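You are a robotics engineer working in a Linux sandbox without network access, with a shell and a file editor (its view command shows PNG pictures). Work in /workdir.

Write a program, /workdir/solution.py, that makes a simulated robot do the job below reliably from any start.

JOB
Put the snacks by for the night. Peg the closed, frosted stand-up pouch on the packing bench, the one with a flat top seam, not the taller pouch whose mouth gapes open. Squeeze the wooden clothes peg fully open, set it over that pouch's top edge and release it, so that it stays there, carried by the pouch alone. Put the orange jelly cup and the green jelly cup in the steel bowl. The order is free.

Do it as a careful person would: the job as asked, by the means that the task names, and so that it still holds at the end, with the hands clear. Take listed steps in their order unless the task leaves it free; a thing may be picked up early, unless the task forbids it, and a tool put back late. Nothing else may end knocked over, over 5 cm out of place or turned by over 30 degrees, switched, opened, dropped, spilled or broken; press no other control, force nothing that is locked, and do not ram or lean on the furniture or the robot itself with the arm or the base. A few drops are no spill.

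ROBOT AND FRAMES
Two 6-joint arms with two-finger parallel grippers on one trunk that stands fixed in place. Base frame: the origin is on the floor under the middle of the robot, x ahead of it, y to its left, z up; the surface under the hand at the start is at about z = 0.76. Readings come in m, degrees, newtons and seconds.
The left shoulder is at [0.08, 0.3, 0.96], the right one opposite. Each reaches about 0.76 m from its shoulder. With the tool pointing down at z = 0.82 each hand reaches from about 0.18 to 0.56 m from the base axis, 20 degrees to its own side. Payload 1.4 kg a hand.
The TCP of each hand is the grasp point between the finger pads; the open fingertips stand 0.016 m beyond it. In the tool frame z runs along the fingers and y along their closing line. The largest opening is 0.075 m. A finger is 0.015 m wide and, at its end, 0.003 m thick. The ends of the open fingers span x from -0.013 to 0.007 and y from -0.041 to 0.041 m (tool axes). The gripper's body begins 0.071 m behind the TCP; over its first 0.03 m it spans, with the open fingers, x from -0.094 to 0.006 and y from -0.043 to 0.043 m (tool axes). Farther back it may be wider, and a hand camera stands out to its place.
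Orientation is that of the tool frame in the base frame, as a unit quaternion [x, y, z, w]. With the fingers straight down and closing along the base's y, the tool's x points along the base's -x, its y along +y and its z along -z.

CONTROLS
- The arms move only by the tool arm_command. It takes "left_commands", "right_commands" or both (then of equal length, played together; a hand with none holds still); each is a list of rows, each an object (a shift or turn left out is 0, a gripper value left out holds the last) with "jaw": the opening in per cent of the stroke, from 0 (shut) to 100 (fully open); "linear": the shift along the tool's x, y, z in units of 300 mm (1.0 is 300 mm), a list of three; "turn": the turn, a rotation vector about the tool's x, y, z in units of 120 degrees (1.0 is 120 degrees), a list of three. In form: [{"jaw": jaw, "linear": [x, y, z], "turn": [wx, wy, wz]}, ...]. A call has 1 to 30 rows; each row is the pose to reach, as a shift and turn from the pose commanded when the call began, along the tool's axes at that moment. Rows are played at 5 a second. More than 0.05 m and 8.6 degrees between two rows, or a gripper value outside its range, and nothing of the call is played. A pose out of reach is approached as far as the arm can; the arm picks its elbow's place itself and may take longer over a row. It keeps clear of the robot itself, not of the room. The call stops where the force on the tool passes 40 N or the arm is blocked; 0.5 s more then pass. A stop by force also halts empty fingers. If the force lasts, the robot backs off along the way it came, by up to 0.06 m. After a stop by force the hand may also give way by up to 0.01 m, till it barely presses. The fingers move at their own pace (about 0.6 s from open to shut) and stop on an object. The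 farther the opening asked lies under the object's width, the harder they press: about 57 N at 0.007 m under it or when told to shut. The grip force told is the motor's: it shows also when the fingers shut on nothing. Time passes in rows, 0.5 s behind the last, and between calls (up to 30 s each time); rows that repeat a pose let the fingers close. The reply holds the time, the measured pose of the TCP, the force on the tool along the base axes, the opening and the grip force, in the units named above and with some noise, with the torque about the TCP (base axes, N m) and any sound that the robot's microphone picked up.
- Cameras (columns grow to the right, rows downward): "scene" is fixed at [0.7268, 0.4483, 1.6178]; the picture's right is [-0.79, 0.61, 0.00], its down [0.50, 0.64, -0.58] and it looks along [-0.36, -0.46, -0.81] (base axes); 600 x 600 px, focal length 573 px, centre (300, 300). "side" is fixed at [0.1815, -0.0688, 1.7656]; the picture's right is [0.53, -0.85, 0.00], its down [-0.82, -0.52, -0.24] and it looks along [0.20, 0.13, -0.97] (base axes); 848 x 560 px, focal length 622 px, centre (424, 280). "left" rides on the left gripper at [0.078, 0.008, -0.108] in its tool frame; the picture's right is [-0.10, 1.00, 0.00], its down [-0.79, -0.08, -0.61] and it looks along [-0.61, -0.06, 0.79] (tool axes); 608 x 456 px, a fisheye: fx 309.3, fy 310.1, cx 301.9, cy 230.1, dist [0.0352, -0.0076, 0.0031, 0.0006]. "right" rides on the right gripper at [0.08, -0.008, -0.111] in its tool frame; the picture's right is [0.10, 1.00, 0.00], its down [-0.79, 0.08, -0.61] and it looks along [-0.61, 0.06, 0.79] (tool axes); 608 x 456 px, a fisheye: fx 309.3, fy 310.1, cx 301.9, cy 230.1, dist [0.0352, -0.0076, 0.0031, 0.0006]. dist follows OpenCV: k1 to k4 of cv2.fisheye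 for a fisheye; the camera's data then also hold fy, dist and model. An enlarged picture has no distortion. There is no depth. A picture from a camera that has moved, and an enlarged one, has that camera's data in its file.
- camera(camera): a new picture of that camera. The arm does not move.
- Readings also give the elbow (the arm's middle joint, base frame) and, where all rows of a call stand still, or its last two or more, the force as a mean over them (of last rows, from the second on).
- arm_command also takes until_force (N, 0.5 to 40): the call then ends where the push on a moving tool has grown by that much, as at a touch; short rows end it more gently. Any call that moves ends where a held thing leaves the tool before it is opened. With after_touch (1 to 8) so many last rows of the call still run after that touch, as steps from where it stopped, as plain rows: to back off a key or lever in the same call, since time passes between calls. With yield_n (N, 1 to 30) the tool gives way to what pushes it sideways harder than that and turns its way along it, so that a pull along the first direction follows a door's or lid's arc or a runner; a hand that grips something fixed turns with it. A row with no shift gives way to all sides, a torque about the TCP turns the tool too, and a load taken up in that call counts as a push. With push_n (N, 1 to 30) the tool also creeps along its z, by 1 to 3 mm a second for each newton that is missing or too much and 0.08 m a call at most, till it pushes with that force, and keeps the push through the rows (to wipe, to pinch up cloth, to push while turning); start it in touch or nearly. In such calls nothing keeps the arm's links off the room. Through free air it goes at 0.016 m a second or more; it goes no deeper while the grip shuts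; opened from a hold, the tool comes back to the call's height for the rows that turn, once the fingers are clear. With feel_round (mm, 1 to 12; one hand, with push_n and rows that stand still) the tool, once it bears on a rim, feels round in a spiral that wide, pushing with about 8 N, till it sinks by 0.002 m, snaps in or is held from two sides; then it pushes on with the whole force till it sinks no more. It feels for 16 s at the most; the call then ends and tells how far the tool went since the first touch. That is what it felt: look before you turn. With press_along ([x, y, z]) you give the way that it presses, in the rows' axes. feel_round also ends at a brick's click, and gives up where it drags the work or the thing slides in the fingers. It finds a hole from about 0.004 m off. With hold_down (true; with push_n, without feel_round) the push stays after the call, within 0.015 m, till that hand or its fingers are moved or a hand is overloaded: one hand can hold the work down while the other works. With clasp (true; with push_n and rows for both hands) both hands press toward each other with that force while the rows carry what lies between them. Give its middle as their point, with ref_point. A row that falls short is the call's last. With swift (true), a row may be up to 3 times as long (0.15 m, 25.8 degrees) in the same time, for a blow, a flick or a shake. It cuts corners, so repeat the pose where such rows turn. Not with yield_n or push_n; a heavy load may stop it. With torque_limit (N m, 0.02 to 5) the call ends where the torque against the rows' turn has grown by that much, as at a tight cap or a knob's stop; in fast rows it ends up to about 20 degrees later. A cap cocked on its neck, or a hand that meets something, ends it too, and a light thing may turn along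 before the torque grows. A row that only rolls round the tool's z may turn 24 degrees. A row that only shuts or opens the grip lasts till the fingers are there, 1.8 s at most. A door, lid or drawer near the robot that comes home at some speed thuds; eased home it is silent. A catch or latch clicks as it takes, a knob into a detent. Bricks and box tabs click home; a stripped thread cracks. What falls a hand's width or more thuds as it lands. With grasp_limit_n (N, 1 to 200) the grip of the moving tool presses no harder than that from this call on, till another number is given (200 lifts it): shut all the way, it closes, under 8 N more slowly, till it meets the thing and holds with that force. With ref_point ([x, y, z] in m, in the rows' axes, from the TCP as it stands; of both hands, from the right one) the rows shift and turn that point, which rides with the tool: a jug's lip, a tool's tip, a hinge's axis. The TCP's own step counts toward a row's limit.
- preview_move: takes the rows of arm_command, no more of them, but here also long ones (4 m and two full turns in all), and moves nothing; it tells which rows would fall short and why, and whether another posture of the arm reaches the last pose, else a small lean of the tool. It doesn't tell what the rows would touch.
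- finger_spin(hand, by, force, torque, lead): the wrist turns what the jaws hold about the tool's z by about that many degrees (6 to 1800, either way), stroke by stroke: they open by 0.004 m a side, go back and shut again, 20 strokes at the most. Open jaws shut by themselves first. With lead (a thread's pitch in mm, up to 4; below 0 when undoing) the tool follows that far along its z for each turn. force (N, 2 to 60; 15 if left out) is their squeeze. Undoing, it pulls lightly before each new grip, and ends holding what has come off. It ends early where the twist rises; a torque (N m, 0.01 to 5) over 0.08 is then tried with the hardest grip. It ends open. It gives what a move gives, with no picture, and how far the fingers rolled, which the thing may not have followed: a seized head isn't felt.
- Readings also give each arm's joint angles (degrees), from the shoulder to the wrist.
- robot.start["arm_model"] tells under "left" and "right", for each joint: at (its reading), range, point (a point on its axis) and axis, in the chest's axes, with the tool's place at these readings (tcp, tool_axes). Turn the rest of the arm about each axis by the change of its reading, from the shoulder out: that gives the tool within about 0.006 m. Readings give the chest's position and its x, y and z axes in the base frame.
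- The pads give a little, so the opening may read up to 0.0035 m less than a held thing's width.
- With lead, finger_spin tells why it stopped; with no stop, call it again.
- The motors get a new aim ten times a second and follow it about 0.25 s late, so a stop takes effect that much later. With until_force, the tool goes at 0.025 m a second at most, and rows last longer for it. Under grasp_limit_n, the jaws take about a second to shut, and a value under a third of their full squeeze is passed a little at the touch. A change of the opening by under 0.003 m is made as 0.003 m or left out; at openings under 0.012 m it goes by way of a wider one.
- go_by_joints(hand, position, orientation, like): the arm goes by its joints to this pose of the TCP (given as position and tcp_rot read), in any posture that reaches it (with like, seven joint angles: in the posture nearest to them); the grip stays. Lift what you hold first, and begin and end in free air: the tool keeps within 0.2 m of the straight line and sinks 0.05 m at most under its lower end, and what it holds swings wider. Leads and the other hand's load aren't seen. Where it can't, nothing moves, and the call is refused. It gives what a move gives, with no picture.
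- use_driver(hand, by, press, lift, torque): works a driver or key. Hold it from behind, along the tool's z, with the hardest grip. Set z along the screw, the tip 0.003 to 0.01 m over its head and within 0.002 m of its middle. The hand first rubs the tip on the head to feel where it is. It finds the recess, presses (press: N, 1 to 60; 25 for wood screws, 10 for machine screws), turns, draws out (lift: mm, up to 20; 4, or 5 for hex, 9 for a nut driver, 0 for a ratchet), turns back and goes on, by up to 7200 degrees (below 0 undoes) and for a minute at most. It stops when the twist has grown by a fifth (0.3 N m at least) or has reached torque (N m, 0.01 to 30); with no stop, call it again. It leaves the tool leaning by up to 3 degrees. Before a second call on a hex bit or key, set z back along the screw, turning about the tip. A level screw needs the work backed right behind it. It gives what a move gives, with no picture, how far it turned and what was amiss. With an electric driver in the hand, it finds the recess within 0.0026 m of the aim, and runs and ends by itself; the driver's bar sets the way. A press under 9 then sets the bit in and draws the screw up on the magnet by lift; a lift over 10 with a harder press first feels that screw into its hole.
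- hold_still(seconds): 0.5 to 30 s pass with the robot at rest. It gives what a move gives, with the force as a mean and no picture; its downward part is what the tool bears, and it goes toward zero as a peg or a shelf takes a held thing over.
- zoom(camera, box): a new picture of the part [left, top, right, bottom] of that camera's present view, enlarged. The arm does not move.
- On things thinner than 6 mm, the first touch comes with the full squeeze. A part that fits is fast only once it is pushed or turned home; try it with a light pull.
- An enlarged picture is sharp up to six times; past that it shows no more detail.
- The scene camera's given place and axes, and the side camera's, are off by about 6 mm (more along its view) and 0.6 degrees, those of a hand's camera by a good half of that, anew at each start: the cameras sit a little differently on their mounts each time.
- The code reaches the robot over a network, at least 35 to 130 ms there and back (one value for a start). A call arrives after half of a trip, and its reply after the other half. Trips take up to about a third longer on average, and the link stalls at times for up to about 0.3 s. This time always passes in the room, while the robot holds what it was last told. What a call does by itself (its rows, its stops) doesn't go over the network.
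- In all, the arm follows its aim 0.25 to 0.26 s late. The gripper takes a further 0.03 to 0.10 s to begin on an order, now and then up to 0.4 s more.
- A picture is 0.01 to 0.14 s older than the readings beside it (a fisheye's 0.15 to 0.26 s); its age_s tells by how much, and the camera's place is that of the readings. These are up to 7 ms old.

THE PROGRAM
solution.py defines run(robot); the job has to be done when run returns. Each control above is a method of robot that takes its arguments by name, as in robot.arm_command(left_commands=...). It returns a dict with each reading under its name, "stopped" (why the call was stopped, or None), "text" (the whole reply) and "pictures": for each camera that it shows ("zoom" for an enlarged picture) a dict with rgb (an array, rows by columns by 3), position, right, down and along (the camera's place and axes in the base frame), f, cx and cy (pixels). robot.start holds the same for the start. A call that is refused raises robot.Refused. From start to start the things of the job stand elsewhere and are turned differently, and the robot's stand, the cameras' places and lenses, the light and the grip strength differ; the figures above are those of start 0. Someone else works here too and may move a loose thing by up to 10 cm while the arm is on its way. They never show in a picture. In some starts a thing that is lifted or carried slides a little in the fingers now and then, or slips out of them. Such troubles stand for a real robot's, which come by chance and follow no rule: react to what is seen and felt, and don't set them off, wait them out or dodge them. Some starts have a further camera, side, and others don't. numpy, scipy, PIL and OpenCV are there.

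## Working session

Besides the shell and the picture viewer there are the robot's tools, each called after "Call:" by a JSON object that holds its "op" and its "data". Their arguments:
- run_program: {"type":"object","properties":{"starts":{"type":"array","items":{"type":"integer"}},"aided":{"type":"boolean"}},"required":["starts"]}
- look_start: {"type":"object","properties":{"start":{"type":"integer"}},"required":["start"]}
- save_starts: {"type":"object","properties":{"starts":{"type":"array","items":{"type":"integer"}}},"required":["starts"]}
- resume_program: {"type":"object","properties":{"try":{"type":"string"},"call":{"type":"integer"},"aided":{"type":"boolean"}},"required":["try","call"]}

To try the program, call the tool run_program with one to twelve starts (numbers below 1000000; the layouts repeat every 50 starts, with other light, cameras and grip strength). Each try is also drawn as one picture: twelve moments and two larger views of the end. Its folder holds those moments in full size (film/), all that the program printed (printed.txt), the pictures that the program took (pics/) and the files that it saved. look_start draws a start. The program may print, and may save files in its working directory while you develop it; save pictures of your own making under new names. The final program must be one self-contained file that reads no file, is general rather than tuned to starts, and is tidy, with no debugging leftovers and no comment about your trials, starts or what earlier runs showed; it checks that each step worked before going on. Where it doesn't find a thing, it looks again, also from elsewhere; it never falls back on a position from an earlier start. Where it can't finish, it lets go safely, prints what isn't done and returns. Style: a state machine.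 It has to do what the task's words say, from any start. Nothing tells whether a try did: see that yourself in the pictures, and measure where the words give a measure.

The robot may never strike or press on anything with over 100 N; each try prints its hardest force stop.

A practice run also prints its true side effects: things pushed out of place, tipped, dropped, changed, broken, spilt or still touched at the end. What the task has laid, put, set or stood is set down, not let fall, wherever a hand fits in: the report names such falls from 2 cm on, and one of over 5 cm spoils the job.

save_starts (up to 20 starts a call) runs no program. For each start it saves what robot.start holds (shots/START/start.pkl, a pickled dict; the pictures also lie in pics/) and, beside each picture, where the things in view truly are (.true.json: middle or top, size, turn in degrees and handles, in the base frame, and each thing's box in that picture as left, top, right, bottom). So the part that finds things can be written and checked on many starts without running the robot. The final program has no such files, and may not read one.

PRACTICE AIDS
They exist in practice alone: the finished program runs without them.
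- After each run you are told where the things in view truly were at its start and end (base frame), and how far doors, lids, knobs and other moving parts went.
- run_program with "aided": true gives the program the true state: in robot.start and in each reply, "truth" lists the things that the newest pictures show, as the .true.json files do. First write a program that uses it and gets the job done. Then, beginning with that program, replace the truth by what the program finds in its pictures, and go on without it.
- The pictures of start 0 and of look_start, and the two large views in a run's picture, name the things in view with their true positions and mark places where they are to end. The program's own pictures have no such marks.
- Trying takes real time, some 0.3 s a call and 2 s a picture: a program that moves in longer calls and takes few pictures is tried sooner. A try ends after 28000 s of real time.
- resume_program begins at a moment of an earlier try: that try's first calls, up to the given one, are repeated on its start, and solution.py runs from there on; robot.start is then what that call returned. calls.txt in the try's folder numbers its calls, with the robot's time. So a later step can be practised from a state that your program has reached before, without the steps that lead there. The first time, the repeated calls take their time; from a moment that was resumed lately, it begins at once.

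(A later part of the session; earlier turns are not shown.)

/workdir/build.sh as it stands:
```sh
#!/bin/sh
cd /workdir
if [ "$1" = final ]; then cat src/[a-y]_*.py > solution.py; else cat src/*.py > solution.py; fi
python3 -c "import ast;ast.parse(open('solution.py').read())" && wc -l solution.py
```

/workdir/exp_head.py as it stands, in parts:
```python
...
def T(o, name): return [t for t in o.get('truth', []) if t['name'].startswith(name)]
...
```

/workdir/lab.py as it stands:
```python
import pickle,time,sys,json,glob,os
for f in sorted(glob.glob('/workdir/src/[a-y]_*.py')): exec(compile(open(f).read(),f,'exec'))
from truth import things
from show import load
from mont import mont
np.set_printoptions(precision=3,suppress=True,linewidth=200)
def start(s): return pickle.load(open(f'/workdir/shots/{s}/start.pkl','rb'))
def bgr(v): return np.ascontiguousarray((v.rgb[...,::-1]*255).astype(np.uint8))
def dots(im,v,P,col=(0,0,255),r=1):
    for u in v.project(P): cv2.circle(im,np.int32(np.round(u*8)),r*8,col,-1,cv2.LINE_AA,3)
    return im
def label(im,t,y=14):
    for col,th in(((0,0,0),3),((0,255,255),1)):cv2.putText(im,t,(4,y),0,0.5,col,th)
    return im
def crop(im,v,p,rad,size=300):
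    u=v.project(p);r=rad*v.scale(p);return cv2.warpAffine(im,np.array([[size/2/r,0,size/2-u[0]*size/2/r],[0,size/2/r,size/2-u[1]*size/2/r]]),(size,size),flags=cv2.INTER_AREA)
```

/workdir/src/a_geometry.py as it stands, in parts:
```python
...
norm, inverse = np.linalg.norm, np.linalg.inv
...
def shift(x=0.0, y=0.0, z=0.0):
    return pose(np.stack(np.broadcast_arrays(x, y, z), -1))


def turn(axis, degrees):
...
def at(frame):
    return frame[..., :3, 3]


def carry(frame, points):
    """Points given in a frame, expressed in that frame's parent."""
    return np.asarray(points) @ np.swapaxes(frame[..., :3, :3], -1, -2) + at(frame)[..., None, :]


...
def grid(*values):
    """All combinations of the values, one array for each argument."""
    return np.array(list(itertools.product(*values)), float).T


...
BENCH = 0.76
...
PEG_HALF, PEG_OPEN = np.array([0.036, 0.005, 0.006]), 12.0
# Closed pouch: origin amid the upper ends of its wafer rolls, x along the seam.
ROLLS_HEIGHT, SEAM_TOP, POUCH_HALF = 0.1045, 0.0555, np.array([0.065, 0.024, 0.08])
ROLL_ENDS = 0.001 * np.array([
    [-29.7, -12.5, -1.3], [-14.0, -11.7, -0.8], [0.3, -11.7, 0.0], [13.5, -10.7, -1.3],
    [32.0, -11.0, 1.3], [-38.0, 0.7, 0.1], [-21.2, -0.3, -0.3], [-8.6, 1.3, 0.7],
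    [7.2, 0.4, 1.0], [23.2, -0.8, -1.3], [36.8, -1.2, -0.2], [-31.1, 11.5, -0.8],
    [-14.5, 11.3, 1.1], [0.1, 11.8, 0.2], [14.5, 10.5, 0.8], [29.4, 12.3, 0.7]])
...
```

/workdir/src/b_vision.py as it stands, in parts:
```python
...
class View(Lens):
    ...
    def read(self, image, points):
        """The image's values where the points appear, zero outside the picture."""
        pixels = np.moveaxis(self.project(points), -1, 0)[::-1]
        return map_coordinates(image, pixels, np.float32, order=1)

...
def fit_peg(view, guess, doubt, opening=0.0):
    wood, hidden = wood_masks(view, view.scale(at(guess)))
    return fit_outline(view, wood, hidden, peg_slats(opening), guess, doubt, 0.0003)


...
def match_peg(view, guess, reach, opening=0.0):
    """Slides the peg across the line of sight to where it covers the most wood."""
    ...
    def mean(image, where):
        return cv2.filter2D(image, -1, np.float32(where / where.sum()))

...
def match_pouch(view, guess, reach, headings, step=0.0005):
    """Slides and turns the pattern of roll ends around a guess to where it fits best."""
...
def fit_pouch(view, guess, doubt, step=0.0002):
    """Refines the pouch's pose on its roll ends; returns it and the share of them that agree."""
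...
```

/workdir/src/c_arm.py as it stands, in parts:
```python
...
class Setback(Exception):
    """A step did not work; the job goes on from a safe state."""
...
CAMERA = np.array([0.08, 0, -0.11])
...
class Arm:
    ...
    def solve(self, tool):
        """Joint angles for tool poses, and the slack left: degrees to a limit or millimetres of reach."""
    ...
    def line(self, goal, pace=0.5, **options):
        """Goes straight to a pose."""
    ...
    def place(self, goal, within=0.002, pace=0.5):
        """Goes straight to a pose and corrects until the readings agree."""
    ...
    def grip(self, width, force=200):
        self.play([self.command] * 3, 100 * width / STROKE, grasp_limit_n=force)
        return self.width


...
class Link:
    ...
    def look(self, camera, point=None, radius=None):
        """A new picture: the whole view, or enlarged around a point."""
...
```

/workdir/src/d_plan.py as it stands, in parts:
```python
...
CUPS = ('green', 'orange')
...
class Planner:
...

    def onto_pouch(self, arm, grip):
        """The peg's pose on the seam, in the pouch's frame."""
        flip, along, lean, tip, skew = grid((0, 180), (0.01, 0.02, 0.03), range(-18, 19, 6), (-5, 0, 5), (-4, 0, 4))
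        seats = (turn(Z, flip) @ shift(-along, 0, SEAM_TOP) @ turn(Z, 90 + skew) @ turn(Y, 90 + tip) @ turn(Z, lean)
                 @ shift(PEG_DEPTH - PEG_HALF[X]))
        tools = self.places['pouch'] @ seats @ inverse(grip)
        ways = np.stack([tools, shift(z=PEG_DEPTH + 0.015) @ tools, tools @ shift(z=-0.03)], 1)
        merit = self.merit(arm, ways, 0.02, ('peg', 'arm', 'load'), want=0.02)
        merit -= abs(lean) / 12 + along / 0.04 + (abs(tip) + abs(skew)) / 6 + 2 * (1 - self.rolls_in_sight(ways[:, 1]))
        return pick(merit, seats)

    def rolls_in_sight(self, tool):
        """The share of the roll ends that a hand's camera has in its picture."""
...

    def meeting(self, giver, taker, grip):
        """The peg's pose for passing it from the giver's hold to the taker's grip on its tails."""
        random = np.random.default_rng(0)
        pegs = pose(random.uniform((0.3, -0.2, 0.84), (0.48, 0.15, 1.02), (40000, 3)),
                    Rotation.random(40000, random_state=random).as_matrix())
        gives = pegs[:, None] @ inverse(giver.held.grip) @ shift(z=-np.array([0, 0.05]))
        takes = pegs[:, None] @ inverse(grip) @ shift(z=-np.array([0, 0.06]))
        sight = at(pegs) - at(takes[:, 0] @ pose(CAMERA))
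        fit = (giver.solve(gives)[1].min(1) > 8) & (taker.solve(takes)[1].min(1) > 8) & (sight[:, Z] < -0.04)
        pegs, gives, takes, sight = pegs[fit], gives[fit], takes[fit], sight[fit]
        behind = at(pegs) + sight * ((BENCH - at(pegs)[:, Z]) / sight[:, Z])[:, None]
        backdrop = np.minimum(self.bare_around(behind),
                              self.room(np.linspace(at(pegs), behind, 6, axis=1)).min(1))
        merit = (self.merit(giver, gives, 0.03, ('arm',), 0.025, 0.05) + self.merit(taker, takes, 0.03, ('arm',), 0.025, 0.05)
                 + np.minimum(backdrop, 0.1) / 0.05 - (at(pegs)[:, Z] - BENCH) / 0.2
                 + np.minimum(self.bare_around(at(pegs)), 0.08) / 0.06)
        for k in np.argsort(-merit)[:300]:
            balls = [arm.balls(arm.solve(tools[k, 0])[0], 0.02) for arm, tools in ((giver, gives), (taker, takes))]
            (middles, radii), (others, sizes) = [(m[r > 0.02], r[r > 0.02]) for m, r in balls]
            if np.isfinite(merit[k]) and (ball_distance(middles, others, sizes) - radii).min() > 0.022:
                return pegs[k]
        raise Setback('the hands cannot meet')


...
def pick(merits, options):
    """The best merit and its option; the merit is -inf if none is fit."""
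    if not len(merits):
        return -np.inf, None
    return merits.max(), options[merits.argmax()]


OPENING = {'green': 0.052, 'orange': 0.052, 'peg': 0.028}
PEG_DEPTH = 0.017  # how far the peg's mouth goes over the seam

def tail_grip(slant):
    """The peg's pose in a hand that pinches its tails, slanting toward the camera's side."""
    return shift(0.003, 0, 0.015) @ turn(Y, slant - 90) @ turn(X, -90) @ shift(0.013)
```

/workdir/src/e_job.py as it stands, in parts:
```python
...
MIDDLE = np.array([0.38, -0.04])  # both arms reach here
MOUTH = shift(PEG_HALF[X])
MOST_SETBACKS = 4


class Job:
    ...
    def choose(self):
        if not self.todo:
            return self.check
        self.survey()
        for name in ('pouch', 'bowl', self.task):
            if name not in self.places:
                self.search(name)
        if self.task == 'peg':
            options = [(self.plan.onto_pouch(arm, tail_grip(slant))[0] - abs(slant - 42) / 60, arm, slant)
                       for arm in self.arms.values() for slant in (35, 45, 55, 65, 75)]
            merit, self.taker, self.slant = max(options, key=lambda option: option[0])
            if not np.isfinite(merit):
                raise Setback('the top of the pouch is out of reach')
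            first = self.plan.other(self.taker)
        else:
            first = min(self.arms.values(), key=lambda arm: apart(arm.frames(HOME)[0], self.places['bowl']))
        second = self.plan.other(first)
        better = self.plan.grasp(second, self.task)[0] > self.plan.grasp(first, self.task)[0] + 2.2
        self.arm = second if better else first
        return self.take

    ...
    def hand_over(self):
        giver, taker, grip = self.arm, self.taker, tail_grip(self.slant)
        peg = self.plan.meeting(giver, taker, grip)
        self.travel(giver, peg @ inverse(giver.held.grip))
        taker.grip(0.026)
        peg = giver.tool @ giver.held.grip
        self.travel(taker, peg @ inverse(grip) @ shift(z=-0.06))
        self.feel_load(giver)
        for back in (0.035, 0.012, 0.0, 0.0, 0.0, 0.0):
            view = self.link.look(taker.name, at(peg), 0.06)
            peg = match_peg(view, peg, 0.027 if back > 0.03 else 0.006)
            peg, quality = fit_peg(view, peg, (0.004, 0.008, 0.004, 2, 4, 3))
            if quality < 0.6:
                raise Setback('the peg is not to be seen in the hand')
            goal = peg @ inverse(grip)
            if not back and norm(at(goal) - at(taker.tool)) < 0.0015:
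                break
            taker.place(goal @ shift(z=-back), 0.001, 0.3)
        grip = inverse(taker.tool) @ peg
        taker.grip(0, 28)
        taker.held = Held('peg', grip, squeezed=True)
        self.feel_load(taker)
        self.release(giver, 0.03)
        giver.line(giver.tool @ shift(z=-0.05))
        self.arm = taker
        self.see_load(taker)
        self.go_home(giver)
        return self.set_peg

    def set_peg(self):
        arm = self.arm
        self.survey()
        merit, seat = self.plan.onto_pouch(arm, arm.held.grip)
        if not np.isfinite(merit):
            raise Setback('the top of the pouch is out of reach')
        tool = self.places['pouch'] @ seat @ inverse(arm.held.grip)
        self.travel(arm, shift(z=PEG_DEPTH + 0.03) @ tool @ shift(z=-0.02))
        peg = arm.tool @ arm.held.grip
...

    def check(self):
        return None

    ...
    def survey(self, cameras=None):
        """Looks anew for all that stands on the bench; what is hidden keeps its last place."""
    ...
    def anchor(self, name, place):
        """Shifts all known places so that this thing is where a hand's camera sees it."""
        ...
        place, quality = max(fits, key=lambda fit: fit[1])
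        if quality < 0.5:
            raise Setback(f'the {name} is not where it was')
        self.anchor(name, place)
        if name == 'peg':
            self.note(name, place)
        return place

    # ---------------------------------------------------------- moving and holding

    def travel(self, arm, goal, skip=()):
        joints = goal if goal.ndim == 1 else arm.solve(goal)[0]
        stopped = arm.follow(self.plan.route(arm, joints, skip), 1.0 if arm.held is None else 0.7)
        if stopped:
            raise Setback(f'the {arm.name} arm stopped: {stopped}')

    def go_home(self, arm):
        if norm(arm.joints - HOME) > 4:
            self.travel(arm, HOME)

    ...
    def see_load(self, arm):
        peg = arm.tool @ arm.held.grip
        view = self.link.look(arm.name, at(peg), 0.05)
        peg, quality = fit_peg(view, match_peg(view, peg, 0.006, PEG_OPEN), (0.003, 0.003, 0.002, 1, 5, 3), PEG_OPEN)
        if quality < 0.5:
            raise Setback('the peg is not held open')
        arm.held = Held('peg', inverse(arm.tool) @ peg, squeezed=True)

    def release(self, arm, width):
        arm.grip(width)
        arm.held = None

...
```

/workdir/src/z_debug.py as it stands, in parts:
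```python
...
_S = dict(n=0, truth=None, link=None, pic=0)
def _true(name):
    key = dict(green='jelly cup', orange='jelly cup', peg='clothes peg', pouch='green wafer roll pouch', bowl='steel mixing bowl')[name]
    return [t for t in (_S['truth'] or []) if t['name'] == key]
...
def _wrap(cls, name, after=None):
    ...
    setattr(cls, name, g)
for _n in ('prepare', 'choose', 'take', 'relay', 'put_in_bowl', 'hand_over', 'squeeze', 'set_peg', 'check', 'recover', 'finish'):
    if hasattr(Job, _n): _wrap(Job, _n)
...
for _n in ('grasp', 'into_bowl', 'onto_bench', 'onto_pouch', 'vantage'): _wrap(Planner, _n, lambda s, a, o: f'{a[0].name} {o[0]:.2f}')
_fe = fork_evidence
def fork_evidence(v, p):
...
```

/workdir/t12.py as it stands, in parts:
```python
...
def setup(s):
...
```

View /workdir/v/a.png

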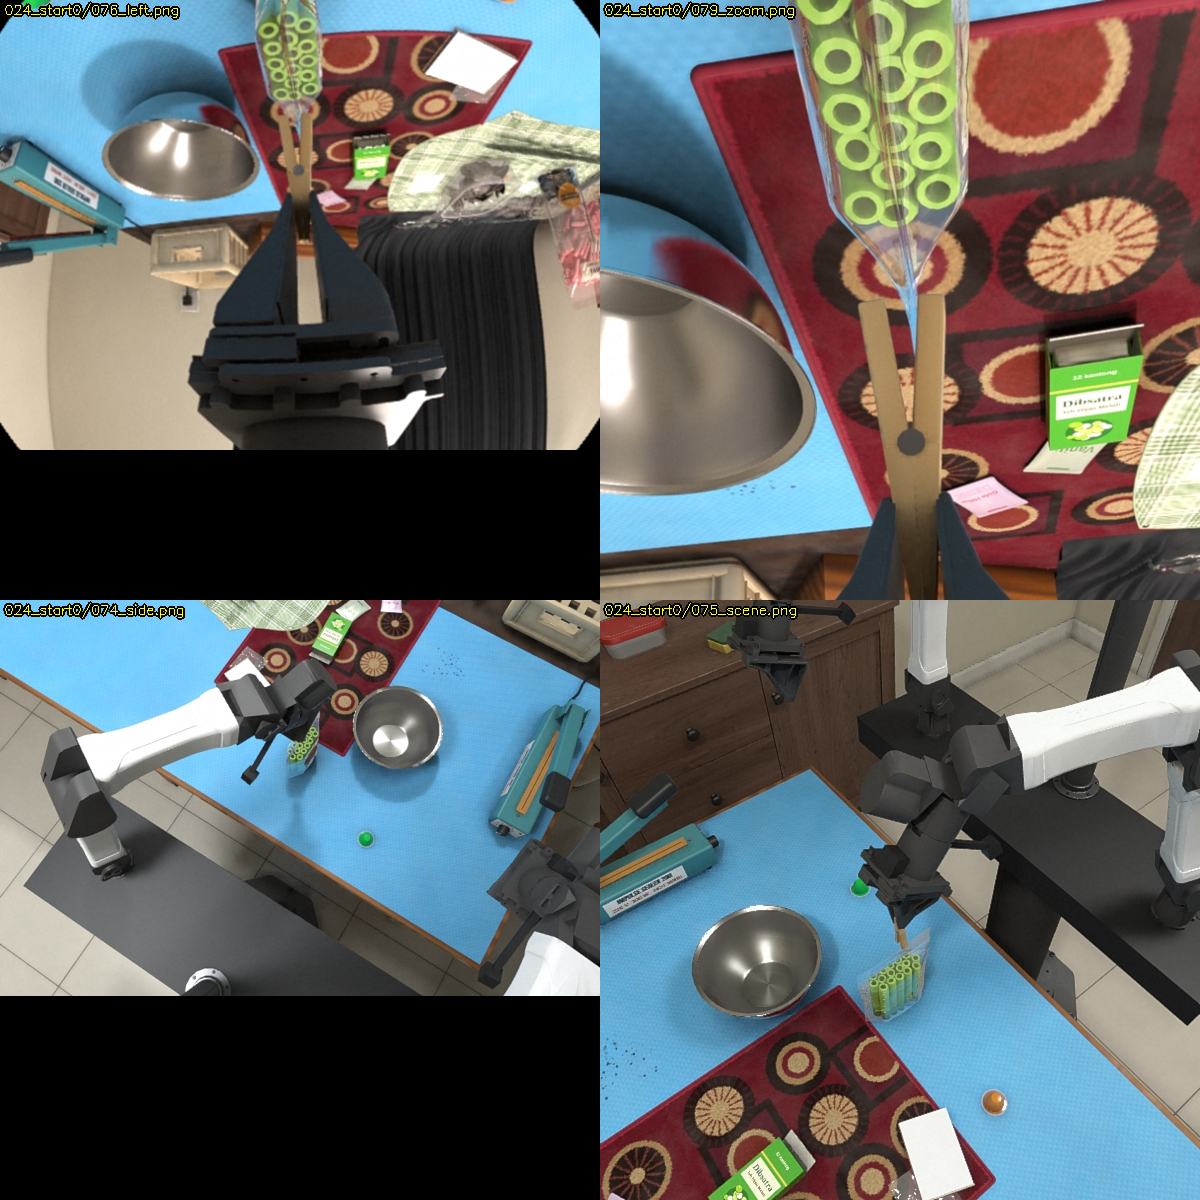

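```bash
cd /workdir && cat > t14.py <<'EOF'
from t12 import *
def onto(P, arm, grip, tips, skews):
    flip, along, tip, skew = grid((0, 180), (0.0, 0.015, 0.03, 0.045), tips, skews)
    seats = (turn(Z, flip) @ shift(-along, 0, SEAM_TOP) @ turn(Z, 90 + skew) @ turn(Y, 90 + tip) @ shift(0.003 - PEG_HALF[X]))
    tools = P.places['pouch'] @ seats @ inverse(grip)
    ways = np.stack([tools, shift(z=0.02) @ tools, tools @ shift(z=-0.025)], 1)
    merit = P.merit(arm, ways, 0.02, ('peg', 'arm', 'load'), want=0.02)
    ends = carry(inverse(shift(z=0.01) @ tools) @ P.places['pouch'], ROLL_ENDS) - CAMERA
    sight = np.mean(ends[..., X] < 0.02 * ends[..., Z], -1)
    m = merit - along / 0.08 - 4 * (1 - sight) - abs(tip) / 10 - abs(skew) / 5
    k = m.argmax()
    return m[k], along[k], sight[k], tip[k], skew[k], arm.solve(ways[k])[1].min()
L, P = setup(15)
for c in CUPS: del P.places[c]
for x, y in ((0.55, 0.13), (0.6, 0.06), (0.62, 0.04), (0.62, 0.18)):
  for yaw in (70, 80, 90, 100, 110):
    P.places['pouch'] = shift(x, y, BENCH + ROLLS_HEIGHT) @ turn(Z, yaw)
    o = f'{x} {y} {yaw:4}'
    for tips, skews in (((0,), (0,)), ((-4, 0, 4), (0,)), ((-4, 0, 4), (-3, 0, 3)), ((-8, -4, 0, 4, 8), (0,))):
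        b = max((*onto(P, a, tail_grip(b), tips, skews), b, a.name[0]) for b in range(30, 80, 5) for a in L.arms.values())
        o += f' | {b[-1]} {b[-2]} al {b[1]:.3f} s {b[2]:.2f} tip {b[3]:2.0f} sk {b[4]:2.0f} sl {b[5]:2.0f}' if np.isfinite(b[0]) else ' | none' + ' ' * 35
    print(o)
EOF
python3 t14.py
```

```text
0.55 0.13   70 | r 55 al 0.045 s 0.81 tip  0 sk  0 sl 28 | r 50 al 0.045 s 1.00 tip  4 sk  0 sl 18 | r 50 al 0.045 s 1.00 tip  4 sk  0 sl 18 | r 50 al 0.045 s 1.00 tip  4 sk  0 sl 18
0.55 0.13   80 | r 60 al 0.045 s 0.69 tip  0 sk  0 sl 21 | r 60 al 0.045 s 0.69 tip  0 sk  0 sl 21 | r 60 al 0.045 s 0.69 tip  0 sk  0 sl 21 | r 60 al 0.045 s 0.69 tip  0 sk  0 sl 21
0.55 0.13   90 | r 70 al 0.045 s 0.19 tip  0 sk  0 sl 17 | r 65 al 0.045 s 0.50 tip  4 sk  0 sl 14 | l 45 al 0.030 s 0.94 tip -4 sk  3 sl  3 | l 40 al 0.030 s 1.00 tip -8 sk  0 sl  7
0.55 0.13  100 | l 50 al 0.045 s 1.00 tip  0 sk  0 sl 11 | l 50 al 0.045 s 1.00 tip -4 sk  0 sl 20 | l 50 al 0.045 s 1.00 tip -4 sk  0 sl 20 | l 50 al 0.045 s 1.00 tip -4 sk  0 sl 20
0.55 0.13  110 | l 40 al 0.030 s 1.00 tip  0 sk  0 sl 20 | l 40 al 0.030 s 1.00 tip  0 sk  0 sl 20 | l 40 al 0.030 s 1.00 tip  0 sk  0 sl 20 | l 40 al 0.030 s 1.00 tip  0 sk  0 sl 20
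0.6 0.06   70 | r 55 al 0.045 s 0.81 tip  0 sk  0 sl 12 | r 55 al 0.045 s 0.81 tip  4 sk  0 sl 24 | r 55 al 0.045 s 0.81 tip  4 sk  0 sl 24 | r 50 al 0.045 s 1.00 tip  8 sk  0 sl 18
0.6 0.06   80 | r 65 al 0.045 s 0.44 tip  0 sk  0 sl 13 | r 60 al 0.045 s 0.69 tip  4 sk  0 sl 10 | r 60 al 0.045 s 0.69 tip  4 sk -3 sl 19 | r 60 al 0.045 s 0.69 tip  8 sk  0 sl 24
0.6 0.06   90 | none                                    | r 75 al 0.015 s 0.00 tip  4 sk  0 sl  7 | l 75 al 0.000 s 0.00 tip -4 sk  3 sl 16 | r 75 al 0.015 s 0.00 tip  8 sk  0 sl 18
0.6 0.06  100 | l 65 al 0.045 s 0.44 tip  0 sk  0 sl 18 | l 55 al 0.045 s 0.88 tip -4 sk  0 sl 10 | l 55 al 0.045 s 0.88 tip -4 sk  0 sl 10 | l 50 al 0.045 s 1.00 tip -8 sk  0 sl 16
0.6 0.06  110 | l 50 al 0.045 s 1.00 tip  0 sk  0 sl 16 | l 50 al 0.045 s 1.00 tip  0 sk  0 sl 16 | l 50 al 0.045 s 1.00 tip  0 sk  0 sl 16 | l 50 al 0.045 s 1.00 tip  0 sk  0 sl 16
0.62 0.04   70 | r 60 al 0.045 s 0.69 tip  0 sk  0 sl 18 | r 60 al 0.045 s 0.69 tip  0 sk  0 sl 18 | r 60 al 0.045 s 0.69 tip  0 sk  0 sl 18 | r 60 al 0.045 s 0.69 tip  0 sk  0 sl 18
0.62 0.04   80 | r 70 al 0.045 s 0.19 tip  0 sk  0 sl 14 | r 65 al 0.045 s 0.50 tip  4 sk  0 sl 11 | r 65 al 0.045 s 0.50 tip  4 sk  0 sl 11 | r 60 al 0.045 s 0.69 tip  8 sk  0 sl 10
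0.62 0.04   90 | none                                    | none                                    | l 75 al 0.000 s 0.00 tip -4 sk  3 sl  6 | r 75 al 0.030 s 0.00 tip  8 sk  0 sl  3
0.62 0.04  100 | l 75 al 0.000 s 0.00 tip  0 sk  0 sl 21 | l 65 al 0.045 s 0.50 tip -4 sk  0 sl 16 | l 65 al 0.045 s 0.50 tip -4 sk  0 sl 16 | l 60 al 0.045 s 0.69 tip -8 sk  0 sl 18
0.62 0.04  110 | l 55 al 0.045 s 0.81 tip  0 sk  0 sl 13 | l 55 al 0.045 s 0.88 tip -4 sk  0 sl 26 | l 55 al 0.045 s 0.88 tip -4 sk  0 sl 26 | l 50 al 0.045 s 1.00 tip -8 sk  0 sl 25
0.62 0.18   70 | r 75 al 0.045 s 0.00 tip  0 sk  0 sl 20 | r 75 al 0.045 s 0.00 tip  0 sk  0 sl 20 | r 75 al 0.045 s 0.00 tip  0 sk  0 sl 20 | r 75 al 0.045 s 0.00 tip  0 sk  0 sl 20
0.62 0.18   80 | none                                    | none                                    | r 75 al 0.045 s 0.00 tip  4 sk -3 sl  6 | r 75 al 0.045 s 0.00 tip  8 sk  0 sl  7
0.62 0.18   90 | none                                    | none                                    | none                                    | none                                   
0.62 0.18  100 | none                                    | l 75 al 0.000 s 0.00 tip -4 sk  0 sl  3 | l 75 al 0.000 s 0.00 tip  0 sk  3 sl 11 | l 70 al 0.000 s 0.00 tip -8 sk  0 sl 14
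0.62 0.18  110 | l 60 al 0.045 s 0.69 tip  0 sk  0 sl 11 | l 55 al 0.045 s 0.88 tip -4 sk  0 sl 17 | l 55 al 0.045 s 0.88 tip -4 sk  0 sl 17 | l 50 al 0.045 s 1.00 tip -8 sk  0 sl 24
```

```bash
cd /workdir && python3 - <<'EOF'
import re
def sub(path, old, new, count=1):
    s = open(path).read()
    assert old in s, (path, old[:60])
    open(path, 'w').write(s.replace(old, new, count))
def between(path, a, b, new):
    s = open(path).read()
    i = s.index(a); j = s.index(b, i)
    open(path, 'w').write(s[:i] + new + s[j:])

sub('src/a_geometry.py', '0.1045, 0.0555,', '0.1045, 0.0545,')
between('src/d_plan.py', '    def onto_pouch', '    def meeting', '''    def onto_pouch(self, arm, grip):
        """The pose of the peg's mouth on the top edge, in the pouch's frame, with the rolls in the camera's view."""
        flip, along, tip, lean = grid((0, 180), (0.005, 0.015, 0.025, 0.035, 0.045), (-8, -4, 0, 4, 8), (-4, 0, 4))
        seats = turn(Z, flip) @ shift(-along, 0, SEAM_TOP) @ turn(Z, 90) @ turn(Y, 90 + tip) @ turn(Z, lean)
        tools = self.places['pouch'] @ seats @ inverse(grip @ MOUTH)
        ways = np.stack([shift(z=-BITE) @ tools, shift(z=0.02) @ tools, shift(z=0.02) @ tools @ shift(z=-0.02)], 1)
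        ends = carry(inverse(shift(z=0.01) @ tools) @ self.places['pouch'], ROLL_ENDS) - CAMERA
        unseen = np.mean(ends[..., X] > 0.02 * ends[..., Z], -1)
        merit = self.merit(arm, ways, 0.04, ('peg', 'arm', 'load'), want=0.02)
        return pick(merit - along / 0.08 - abs(tip) / 10 - abs(lean) / 6 - 4 * unseen, seats)

''')
sub('src/d_plan.py', "PEG_DEPTH = 0.017  # how far the peg's mouth goes over the seam", "BITE = 0.003  # how far the peg's mouth goes over the seam\nMOUTH = shift(PEG_HALF[X])")
sub('src/e_job.py', "MOUTH = shift(PEG_HALF[X])\n", "")
sub('src/e_job.py', "abs(slant - 42) / 60, arm, slant)", "abs(slant - 38) / 80, arm, slant)")
sub('src/e_job.py', "for slant in (35, 45, 55, 65, 75)]", "for slant in range(30, 76, 5)]")
sub('src/e_job.py', "        return self.set_peg\n", "        return self.hover\n")
between('src/e_job.py', '    def set_peg', '    def check', '''    def hover(self):
        """Brings the open peg upright over the pouch's top edge."""
        arm = self.arm
        self.survey()
        merit, self.seat = self.plan.onto_pouch(arm, arm.held.grip)
        if not np.isfinite(merit):
            raise Setback('the top of the pouch is out of reach')
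        tool = self.places['pouch'] @ self.seat @ inverse(arm.held.grip @ MOUTH)
        self.travel(arm, shift(z=0.03) @ tool @ shift(z=-0.02))
        self.see_load(arm)
        self.pouch = self.places['pouch']
        for height, reach in ((0.022, 0.03), (0.015, 0.012), (0.015, 0.008)):
            mouth = self.see_mouth(arm, reach)
            goal = self.pouch @ shift(0, SEAM_MIDDLE, height) @ self.seat
            arm.place(goal @ inverse(self.pouch @ mouth) @ arm.tool, 0.001, 0.3)
        return self.lower_peg

    def lower_peg(self):
        """Lowers the peg's mouth over the seam; where a jaw lands on the edge, tries beside it."""
        arm = self.arm
        for aside in SEAM_MIDDLE + 0.0015 * np.array([0, 1, -1, 2, -2]):
            aim = np.inf
            for _ in range(24):
                across, height = at(self.see_mouth(arm))[1:] - (aside, SEAM_TOP)
                aim = min(aim, height) if height > 0.001 else min(aim, height + 0.001)
                if abs(height + BITE) < 0.0007:
                    return self.release_peg
                if height - aim > 0.0027:
                    break
                rise = -np.clip(0.4 * (height + BITE), 0.0008, 0.004) * np.sign(height + BITE)
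                if 0.0005 < height < 0.005 and abs(across) > 0.0007:
                    rise = 0.0
                aim += rise
                self.creep(arm, rise, -across * (abs(across) > 0.0004 and height > 0.0005))
            self.creep(arm, 0.005 - aim, 0)
        raise Setback('the peg does not go over the seam')

    def release_peg(self):
        """Eases the squeeze until the spring bears on the seam, lets go and looks whether the peg stays."""
        arm = self.arm
        for force in (14, 6):
            arm.grip(0, force)
        self.link.look(arm.name, at(arm.tool @ arm.held.grip @ MOUTH), 0.06)
        peg = self.places['peg'] = arm.tool @ arm.held.grip
        self.release(arm, 0.02)
        arm.grip(0.045)
        arm.line(shift(z=0.02) @ arm.tool @ shift(z=-0.025), 0.3)
        view = self.link.look(arm.name, at(peg), 0.07)
        peg, quality = fit_peg(view, match_peg(view, peg, 0.009, 7), (0.003, 0.004, 0.003, 2, 4, 4), 7)
        self.go_home(arm)
        if quality < 0.5:
            raise Setback('the peg did not stay on the pouch')
        self.todo.pop(0)
        return self.choose

''')
sub('src/e_job.py', "    # ---------------------------------------------------------- moving and holding\n", '''    def see_mouth(self, arm, reach=None):
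        """The pose of the held peg's mouth in the pouch's frame; with a reach, the pouch is sought anew."""
        peg = arm.tool @ arm.held.grip
        view = self.link.look(arm.name, (at(peg) + at(self.pouch)) / 2, 0.065 + (reach or 0))
        guess = match_pouch(view, self.pouch, reach or 0.008, range(-8, 9, 2) if reach else [0])
        pouch, quality = fit_pouch(view, guess, (0.005, 0.005, 0.008, 3, 3, 3) if reach else (0.005, 0.005, 0.003, 0.2, 0.5, 1))
        peg, fit = fit_peg(view, peg, (0.001, 0.001, 0.001, 0.5, 2, 1), PEG_OPEN)
        if quality < 0.35 or fit < 0.5:
            raise Setback('the pouch and the peg are not both to be seen')
        self.pouch = pouch
        self.anchor('pouch', pouch)
        return inverse(pouch) @ peg @ MOUTH

    # ---------------------------------------------------------- moving and holding

    def creep(self, arm, rise, across):
        stopped = arm.creep(arm.held.grip @ MOUTH, rise, self.pouch[:3, Y], across)
        if stopped:
            raise Setback(f'the {arm.name} arm stopped: {stopped}')
''')
sub('src/e_job.py', "MOST_SETBACKS = 4", "MOST_SETBACKS = 4\nSEAM_MIDDLE = 0.0005")
sub('src/z_debug.py', "'squeeze', 'set_peg',", "'hover', 'lower_peg', 'release_peg',")
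sub('src/z_debug.py', "_fe = fork_evidence", '''def _mouth(s, a, o):
    txt = f"{(at(o) - [0, 0, SEAM_TOP]) * 1000} tip {o[Y, X] * 57.3:.1f} lean {o[X, X] * 57.3:.1f} skew {o[Y, Y] * 57.3:.1f} w={a[0].width}"
    j, p = [t for t in _S['truth'] or [] if t['name'] == 'clothes peg jaw'], _true('pouch')
    if j and p and 'yaw' in p[0]:
        F = shift(*p[0]['centre']) @ turn(Z, p[0]['yaw'])
        if F[:3, X] @ s.pouch[:3, X] < 0: F = F @ turn(Z, 180)
        tv = carry(inverse(F), [j[0]['pivot']])[0] - [0, 0, 0.116]
        ev = at(o @ inverse(MOUTH)) - [0, 0, SEAM_TOP + 0.036]
        txt += f" | pivot est {ev * 1000} true {tv * 1000} jaw {j[0]['now']} ptilt {p[0]['tilt']}"
    elif p: txt += ' SOFT' * ('yaw' not in p[0])
    return txt
_wrap(Job, 'see_mouth', _mouth)
_wrap(Arm, 'creep', lambda s, a, o: f"rise {a[1] * 1000:.1f} across {a[3] * 1000:.1f} F={s.link.readings[s.name + '_contact_force']}")
_fe = fork_evidence''')
sub('src/z_debug.py', "        if T:\n", "        if T and 'yaw' in T[0]:\n")
EOF
echo peg > todo.txt; ./build.sh
```

```text
1377 solution.py
```

Call:
{"op": "run_program", "data": {"starts": [2,4,6,14], "aided": true}}

```text
start 2: the program ran to its end; ended at 166 s after 129 calls; force stops 0; side effects: none; picture: runs/049_start2/film.png
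truly, at the start (base frame, m): clothes peg jaw middle [0.345, -0.034, 0.769], turned to -0.0 degrees (shut 0.0, open 12.0); clothes peg middle [0.346, -0.039, 0.763], turned 107.0 degrees; green wafer roll pouch middle [0.472, 0.147, 0.84], turned -160.0 degrees; jelly cup middle [0.359, 0.264, 0.771], turned -56.0 degrees; steel mixing bowl middle [0.7, -0.151, 0.805], turned -155.0 degrees; jelly cup middle [0.453, -0.053, 0.771], turned -3.0 degrees; memo pad middle [0.579, 0.28, 0.764], turned -110.0 degrees; sealer timer dial middle [0.561, -0.415, 0.791], turned to 0.0 degrees (shut 0.0, open 240.0); clear wrapper middle [0.621, 0.311, 0.76], its own corners [[0.588, 0.349, 0.76], [0.58, 0.28, 0.76], [0.655, 0.272, 0.76], [0.662, 0.341, 0.76]], 100% lying open; sealer arm middle [0.713, -0.42, 0.902], turned to -0.0 degrees (shut 0.0, open 20.0); heat sealer middle [0.73, -0.42, 0.809], turned -90.0 degrees; tea carton flap middle [0.727, 0.162, 0.768], turned to 52.0 degrees (shut 0.0, open 88.0); foil tea packet middle [0.795, 0.167, 0.77], turned 94.0 degrees; tea carton middle [0.793, 0.167, 0.772], turned 94.0 degrees
truly, at the end (base frame, m): clothes peg jaw middle [0.489, 0.196, 0.802], turned to -0.0 degrees (shut 0.0, open 12.0); clothes peg middle [0.492, 0.193, 0.795], turned -84.0 degrees; green wafer roll pouch middle [0.472, 0.146, 0.839]; jelly cup middle [0.359, 0.264, 0.771], turned -56.0 degrees; steel mixing bowl middle [0.7, -0.151, 0.805], turned -155.0 degrees; jelly cup middle [0.453, -0.053, 0.771], turned -3.0 degrees; sealer timer dial middle [0.561, -0.415, 0.791], turned to 0.0 degrees (shut 0.0, open 240.0); memo pad middle [0.579, 0.28, 0.764], turned -110.0 degrees; clear wrapper middle [0.621, 0.311, 0.76], its own corners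 [[0.588, 0.349, 0.76], [0.58, 0.28, 0.76], [0.655, 0.272, 0.76], [0.662, 0.341, 0.76]], 100% lying open; sealer arm middle [0.713, -0.42, 0.902], turned to -0.0 degrees (shut 0.0, open 20.0)
truly, parts that move: clothes peg jaw turns from 0 (shut) to 12 (open) degrees: -0 at the start, -0 to 12 on the way, -0 at the end; sealer timer dial turns from 0 (shut) to 240 (open) degrees: 0 at the start, 0 to 0 on the way, 0 at the end; sealer arm turns from 0 (shut) to 20 (open) degrees: -0 at the start, -0 to -0 on the way, -0 at the end; tea carton flap turns from 0 (shut) to 88 (open) degrees: 52 at the start, 52 to 52 on the way, 52 at the end
hand_over: the hands cannot meet
   SOUND ['heard: thud']
done

start 4: the program ran to its end; ended at 152 s after 121 calls; force stops 0; side effects: peg is still touched; peg jaw is still touched; picture: runs/049_start4/film.png
truly, at the start (base frame, m): clothes peg jaw middle [0.404, -0.055, 0.769], turned to -0.0 degrees (shut 0.0, open 12.0); clothes peg middle [0.402, -0.06, 0.763], turned 71.0 degrees; green wafer roll pouch middle [0.537, 0.041, 0.84], turned -139.0 degrees; jelly cup middle [0.416, 0.087, 0.771], turned -106.0 degrees; steel mixing bowl middle [0.702, -0.278, 0.805], turned -27.0 degrees; jelly cup middle [0.507, -0.241, 0.771], turned 6.0 degrees; memo pad middle [0.629, 0.23, 0.764], turned -110.0 degrees; sealer timer dial middle [0.611, -0.465, 0.791], turned to 0.0 degrees (shut 0.0, open 240.0); clear wrapper middle [0.671, 0.261, 0.76], its own corners [[0.638, 0.299, 0.76], [0.63, 0.23, 0.76], [0.705, 0.222, 0.76], [0.712, 0.291, 0.76]], 100% lying open; sealer arm middle [0.763, -0.47, 0.902], turned to -0.0 degrees (shut 0.0, open 20.0); heat sealer middle [0.78, -0.47, 0.809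], turned -90.0 degrees; tea carton flap middle [0.777, 0.112, 0.768], turned to 52.0 degrees (shut 0.0, open 88.0)
truly, at the end (base frame, m): clothes peg jaw middle [0.403, -0.058, 0.803], turned to -0.0 degrees (shut 0.0, open 12.0); clothes peg middle [0.404, -0.063, 0.797], turned 98.0 degrees; green wafer roll pouch middle [0.537, 0.041, 0.84], turned -139.0 degrees; jelly cup middle [0.416, 0.087, 0.771], turned -106.0 degrees; steel mixing bowl middle [0.702, -0.278, 0.805], turned -27.0 degrees; jelly cup middle [0.507, -0.241, 0.771], turned 6.0 degrees; memo pad middle [0.629, 0.23, 0.764], turned -110.0 degrees; sealer timer dial middle [0.611, -0.465, 0.791], turned to 0.0 degrees (shut 0.0, open 240.0); tea carton flap middle [0.777, 0.112, 0.768], turned to 52.0 degrees (shut 0.0, open 88.0); clear wrapper middle [0.671, 0.261, 0.76], its own corners [[0.638, 0.299, 0.76], [0.63, 0.23, 0.76], [0.705, 0.222, 0.76], [0.712, 0.291, 0.76]], 100% lying open
truly, parts that move: clothes peg jaw turns from 0 (shut) to 12 (open) degrees: -0 at the start, -0 to -0 on the way, -0 at the end; sealer timer dial turns from 0 (shut) to 240 (open) degrees: 0 at the start, 0 to 0 on the way, 0 at the end; sealer arm turns from 0 (shut) to 20 (open) degrees: -0 at the start, -0 to -0 on the way, -0 at the end; tea carton flap turns from 0 (shut) to 88 (open) degrees: 52 at the start, 52 to 52 on the way, 52 at the end
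hand_over: the hands cannot meet
hand_over: the hands cannot meet
hand_over: the hands cannot meet
hand_over: the hands cannot meet
not done: peg

start 6: the program ran to its end; ended at 64 s after 54 calls; force stops 0; side effects: peg is still touched; peg jaw is still touched; picture: runs/049_start6/film.png
truly, at the start (base frame, m): clothes peg jaw middle [0.423, 0.02, 0.769], turned to -0.0 degrees (shut 0.0, open 12.0); clothes peg middle [0.419, 0.018, 0.763], turned 23.0 degrees; green wafer roll pouch middle [0.594, 0.042, 0.84], turned -50.0 degrees; jelly cup middle [0.307, 0.014, 0.771], turned 18.0 degrees; steel mixing bowl middle [0.618, -0.262, 0.805], turned 39.0 degrees; jelly cup middle [0.374, -0.091, 0.771], turned -13.0 degrees; memo pad middle [0.579, 0.23, 0.764], turned -110.0 degrees; sealer timer dial middle [0.561, -0.465, 0.791], turned to 0.0 degrees (shut 0.0, open 240.0); clear wrapper middle [0.621, 0.261, 0.76], its own corners [[0.588, 0.299, 0.76], [0.58, 0.23, 0.76], [0.655, 0.222, 0.76], [0.662, 0.291, 0.76]], 100% lying open; sealer arm middle [0.713, -0.47, 0.902], turned to -0.0 degrees (shut 0.0, open 20.0); heat sealer middle [0.73, -0.47, 0.809], turned -90.0 degrees; tea carton flap middle [0.727, 0.112, 0.768], turned to 52.0 degrees (shut 0.0, open 88.0)
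truly, at the end (base frame, m): clothes peg jaw middle [0.419, 0.017, 0.807], turned to -0.0 degrees (shut 0.0, open 12.0); clothes peg middle [0.414, 0.015, 0.801], turned 22.0 degrees; green wafer roll pouch middle [0.594, 0.042, 0.84], turned -50.0 degrees; jelly cup middle [0.307, 0.014, 0.771], turned 18.0 degrees; steel mixing bowl middle [0.618, -0.262, 0.805], turned 39.0 degrees; jelly cup middle [0.374, -0.091, 0.771], turned -13.0 degrees; memo pad middle [0.579, 0.23, 0.764], turned -110.0 degrees; clear wrapper middle [0.621, 0.261, 0.76], its own corners [[0.588, 0.299, 0.76], [0.58, 0.23, 0.76], [0.655, 0.222, 0.76], [0.662, 0.291, 0.76]], 100% lying open; tea carton flap middle [0.727, 0.112, 0.768], turned to 52.0 degrees (shut 0.0, open 88.0); tea carton middle [0.793, 0.117, 0.772], turned 94.0 degrees
truly, parts that move: clothes peg jaw turns from 0 (shut) to 12 (open) degrees: -0 at the start, -0 to -0 on the way, -0 at the end; sealer timer dial turns from 0 (shut) to 240 (open) degrees: 0 at the start, 0 to 0 on the way, 0 at the end; sealer arm turns from 0 (shut) to 20 (open) degrees: -0 at the start, -0 to -0 on the way, -0 at the end; tea carton flap turns from 0 (shut) to 88 (open) degrees: 52 at the start, 52 to 52 on the way, 52 at the end
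take: the peg is not where it was
take: the peg is not where it was
take: the peg is not where it was
hand_over: the hands cannot meet
not done: peg

start 14: the program ran to its end; ended at 113 s after 81 calls; force stops 0; side effects: none; picture: runs/049_start14/film.png
truly, at the start (base frame, m): clothes peg jaw middle [0.397, -0.072, 0.769], turned to -0.0 degrees (shut 0.0, open 12.0); clothes peg middle [0.394, -0.076, 0.763], turned 53.0 degrees; green wafer roll pouch middle [0.611, 0.064, 0.84], turned 107.0 degrees; jelly cup middle [0.508, 0.112, 0.771], turned -174.0 degrees; steel mixing bowl middle [0.722, -0.194, 0.805], turned 145.0 degrees; jelly cup middle [0.481, -0.185, 0.771], turned -108.0 degrees; sealer timer dial middle [0.611, -0.415, 0.791], turned to 0.0 degrees (shut 0.0, open 240.0); memo pad middle [0.629, 0.28, 0.764], turned -110.0 degrees; clear wrapper middle [0.671, 0.311, 0.76], its own corners [[0.638, 0.349, 0.76], [0.63, 0.28, 0.76], [0.705, 0.272, 0.76], [0.712, 0.341, 0.76]], 100% lying open; sealer arm middle [0.763, -0.42, 0.902], turned to -0.0 degrees (shut 0.0, open 20.0); heat sealer middle [0.78, -0.42, 0.809], turned -90.0 degrees; tea carton flap middle [0.777, 0.162, 0.768], turned to 52.0 degrees (shut 0.0, open 88.0)
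truly, at the end (base frame, m): clothes peg jaw middle [0.403, -0.046, 0.769], turned to -0.0 degrees (shut 0.0, open 12.0); clothes peg middle [0.399, -0.043, 0.763], turned -37.0 degrees; green wafer roll pouch middle [0.611, 0.064, 0.84], turned 107.0 degrees; jelly cup middle [0.508, 0.112, 0.771], turned -174.0 degrees; steel mixing bowl middle [0.722, -0.194, 0.805], turned 145.0 degrees; jelly cup middle [0.481, -0.185, 0.771], turned -108.0 degrees; sealer timer dial middle [0.611, -0.415, 0.791], turned to 0.0 degrees (shut 0.0, open 240.0); memo pad middle [0.629, 0.28, 0.764], turned -110.0 degrees; clear wrapper middle [0.671, 0.311, 0.76], its own corners [[0.638, 0.349, 0.76], [0.63, 0.28, 0.76], [0.705, 0.272, 0.76], [0.712, 0.341, 0.76]], 100% lying open; sealer arm middle [0.763, -0.42, 0.902], turned to -0.0 degrees (shut 0.0, open 20.0)
truly, parts that move: clothes peg jaw turns from 0 (shut) to 12 (open) degrees: -0 at the start, -0 to -0 on the way, -0 at the end; sealer timer dial turns from 0 (shut) to 240 (open) degrees: 0 at the start, 0 to 0 on the way, 0 at the end; sealer arm turns from 0 (shut) to 20 (open) degrees: -0 at the start, -0 to -0 on the way, -0 at the end; tea carton flap turns from 0 (shut) to 88 (open) degrees: 52 at the start, 52 to 52 on the way, 52 at the end
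hand_over: the peg is not to be seen in the hand
take: the peg is not where it was
take: the peg is not where it was
take: the peg is not where it was
not done: peg
```

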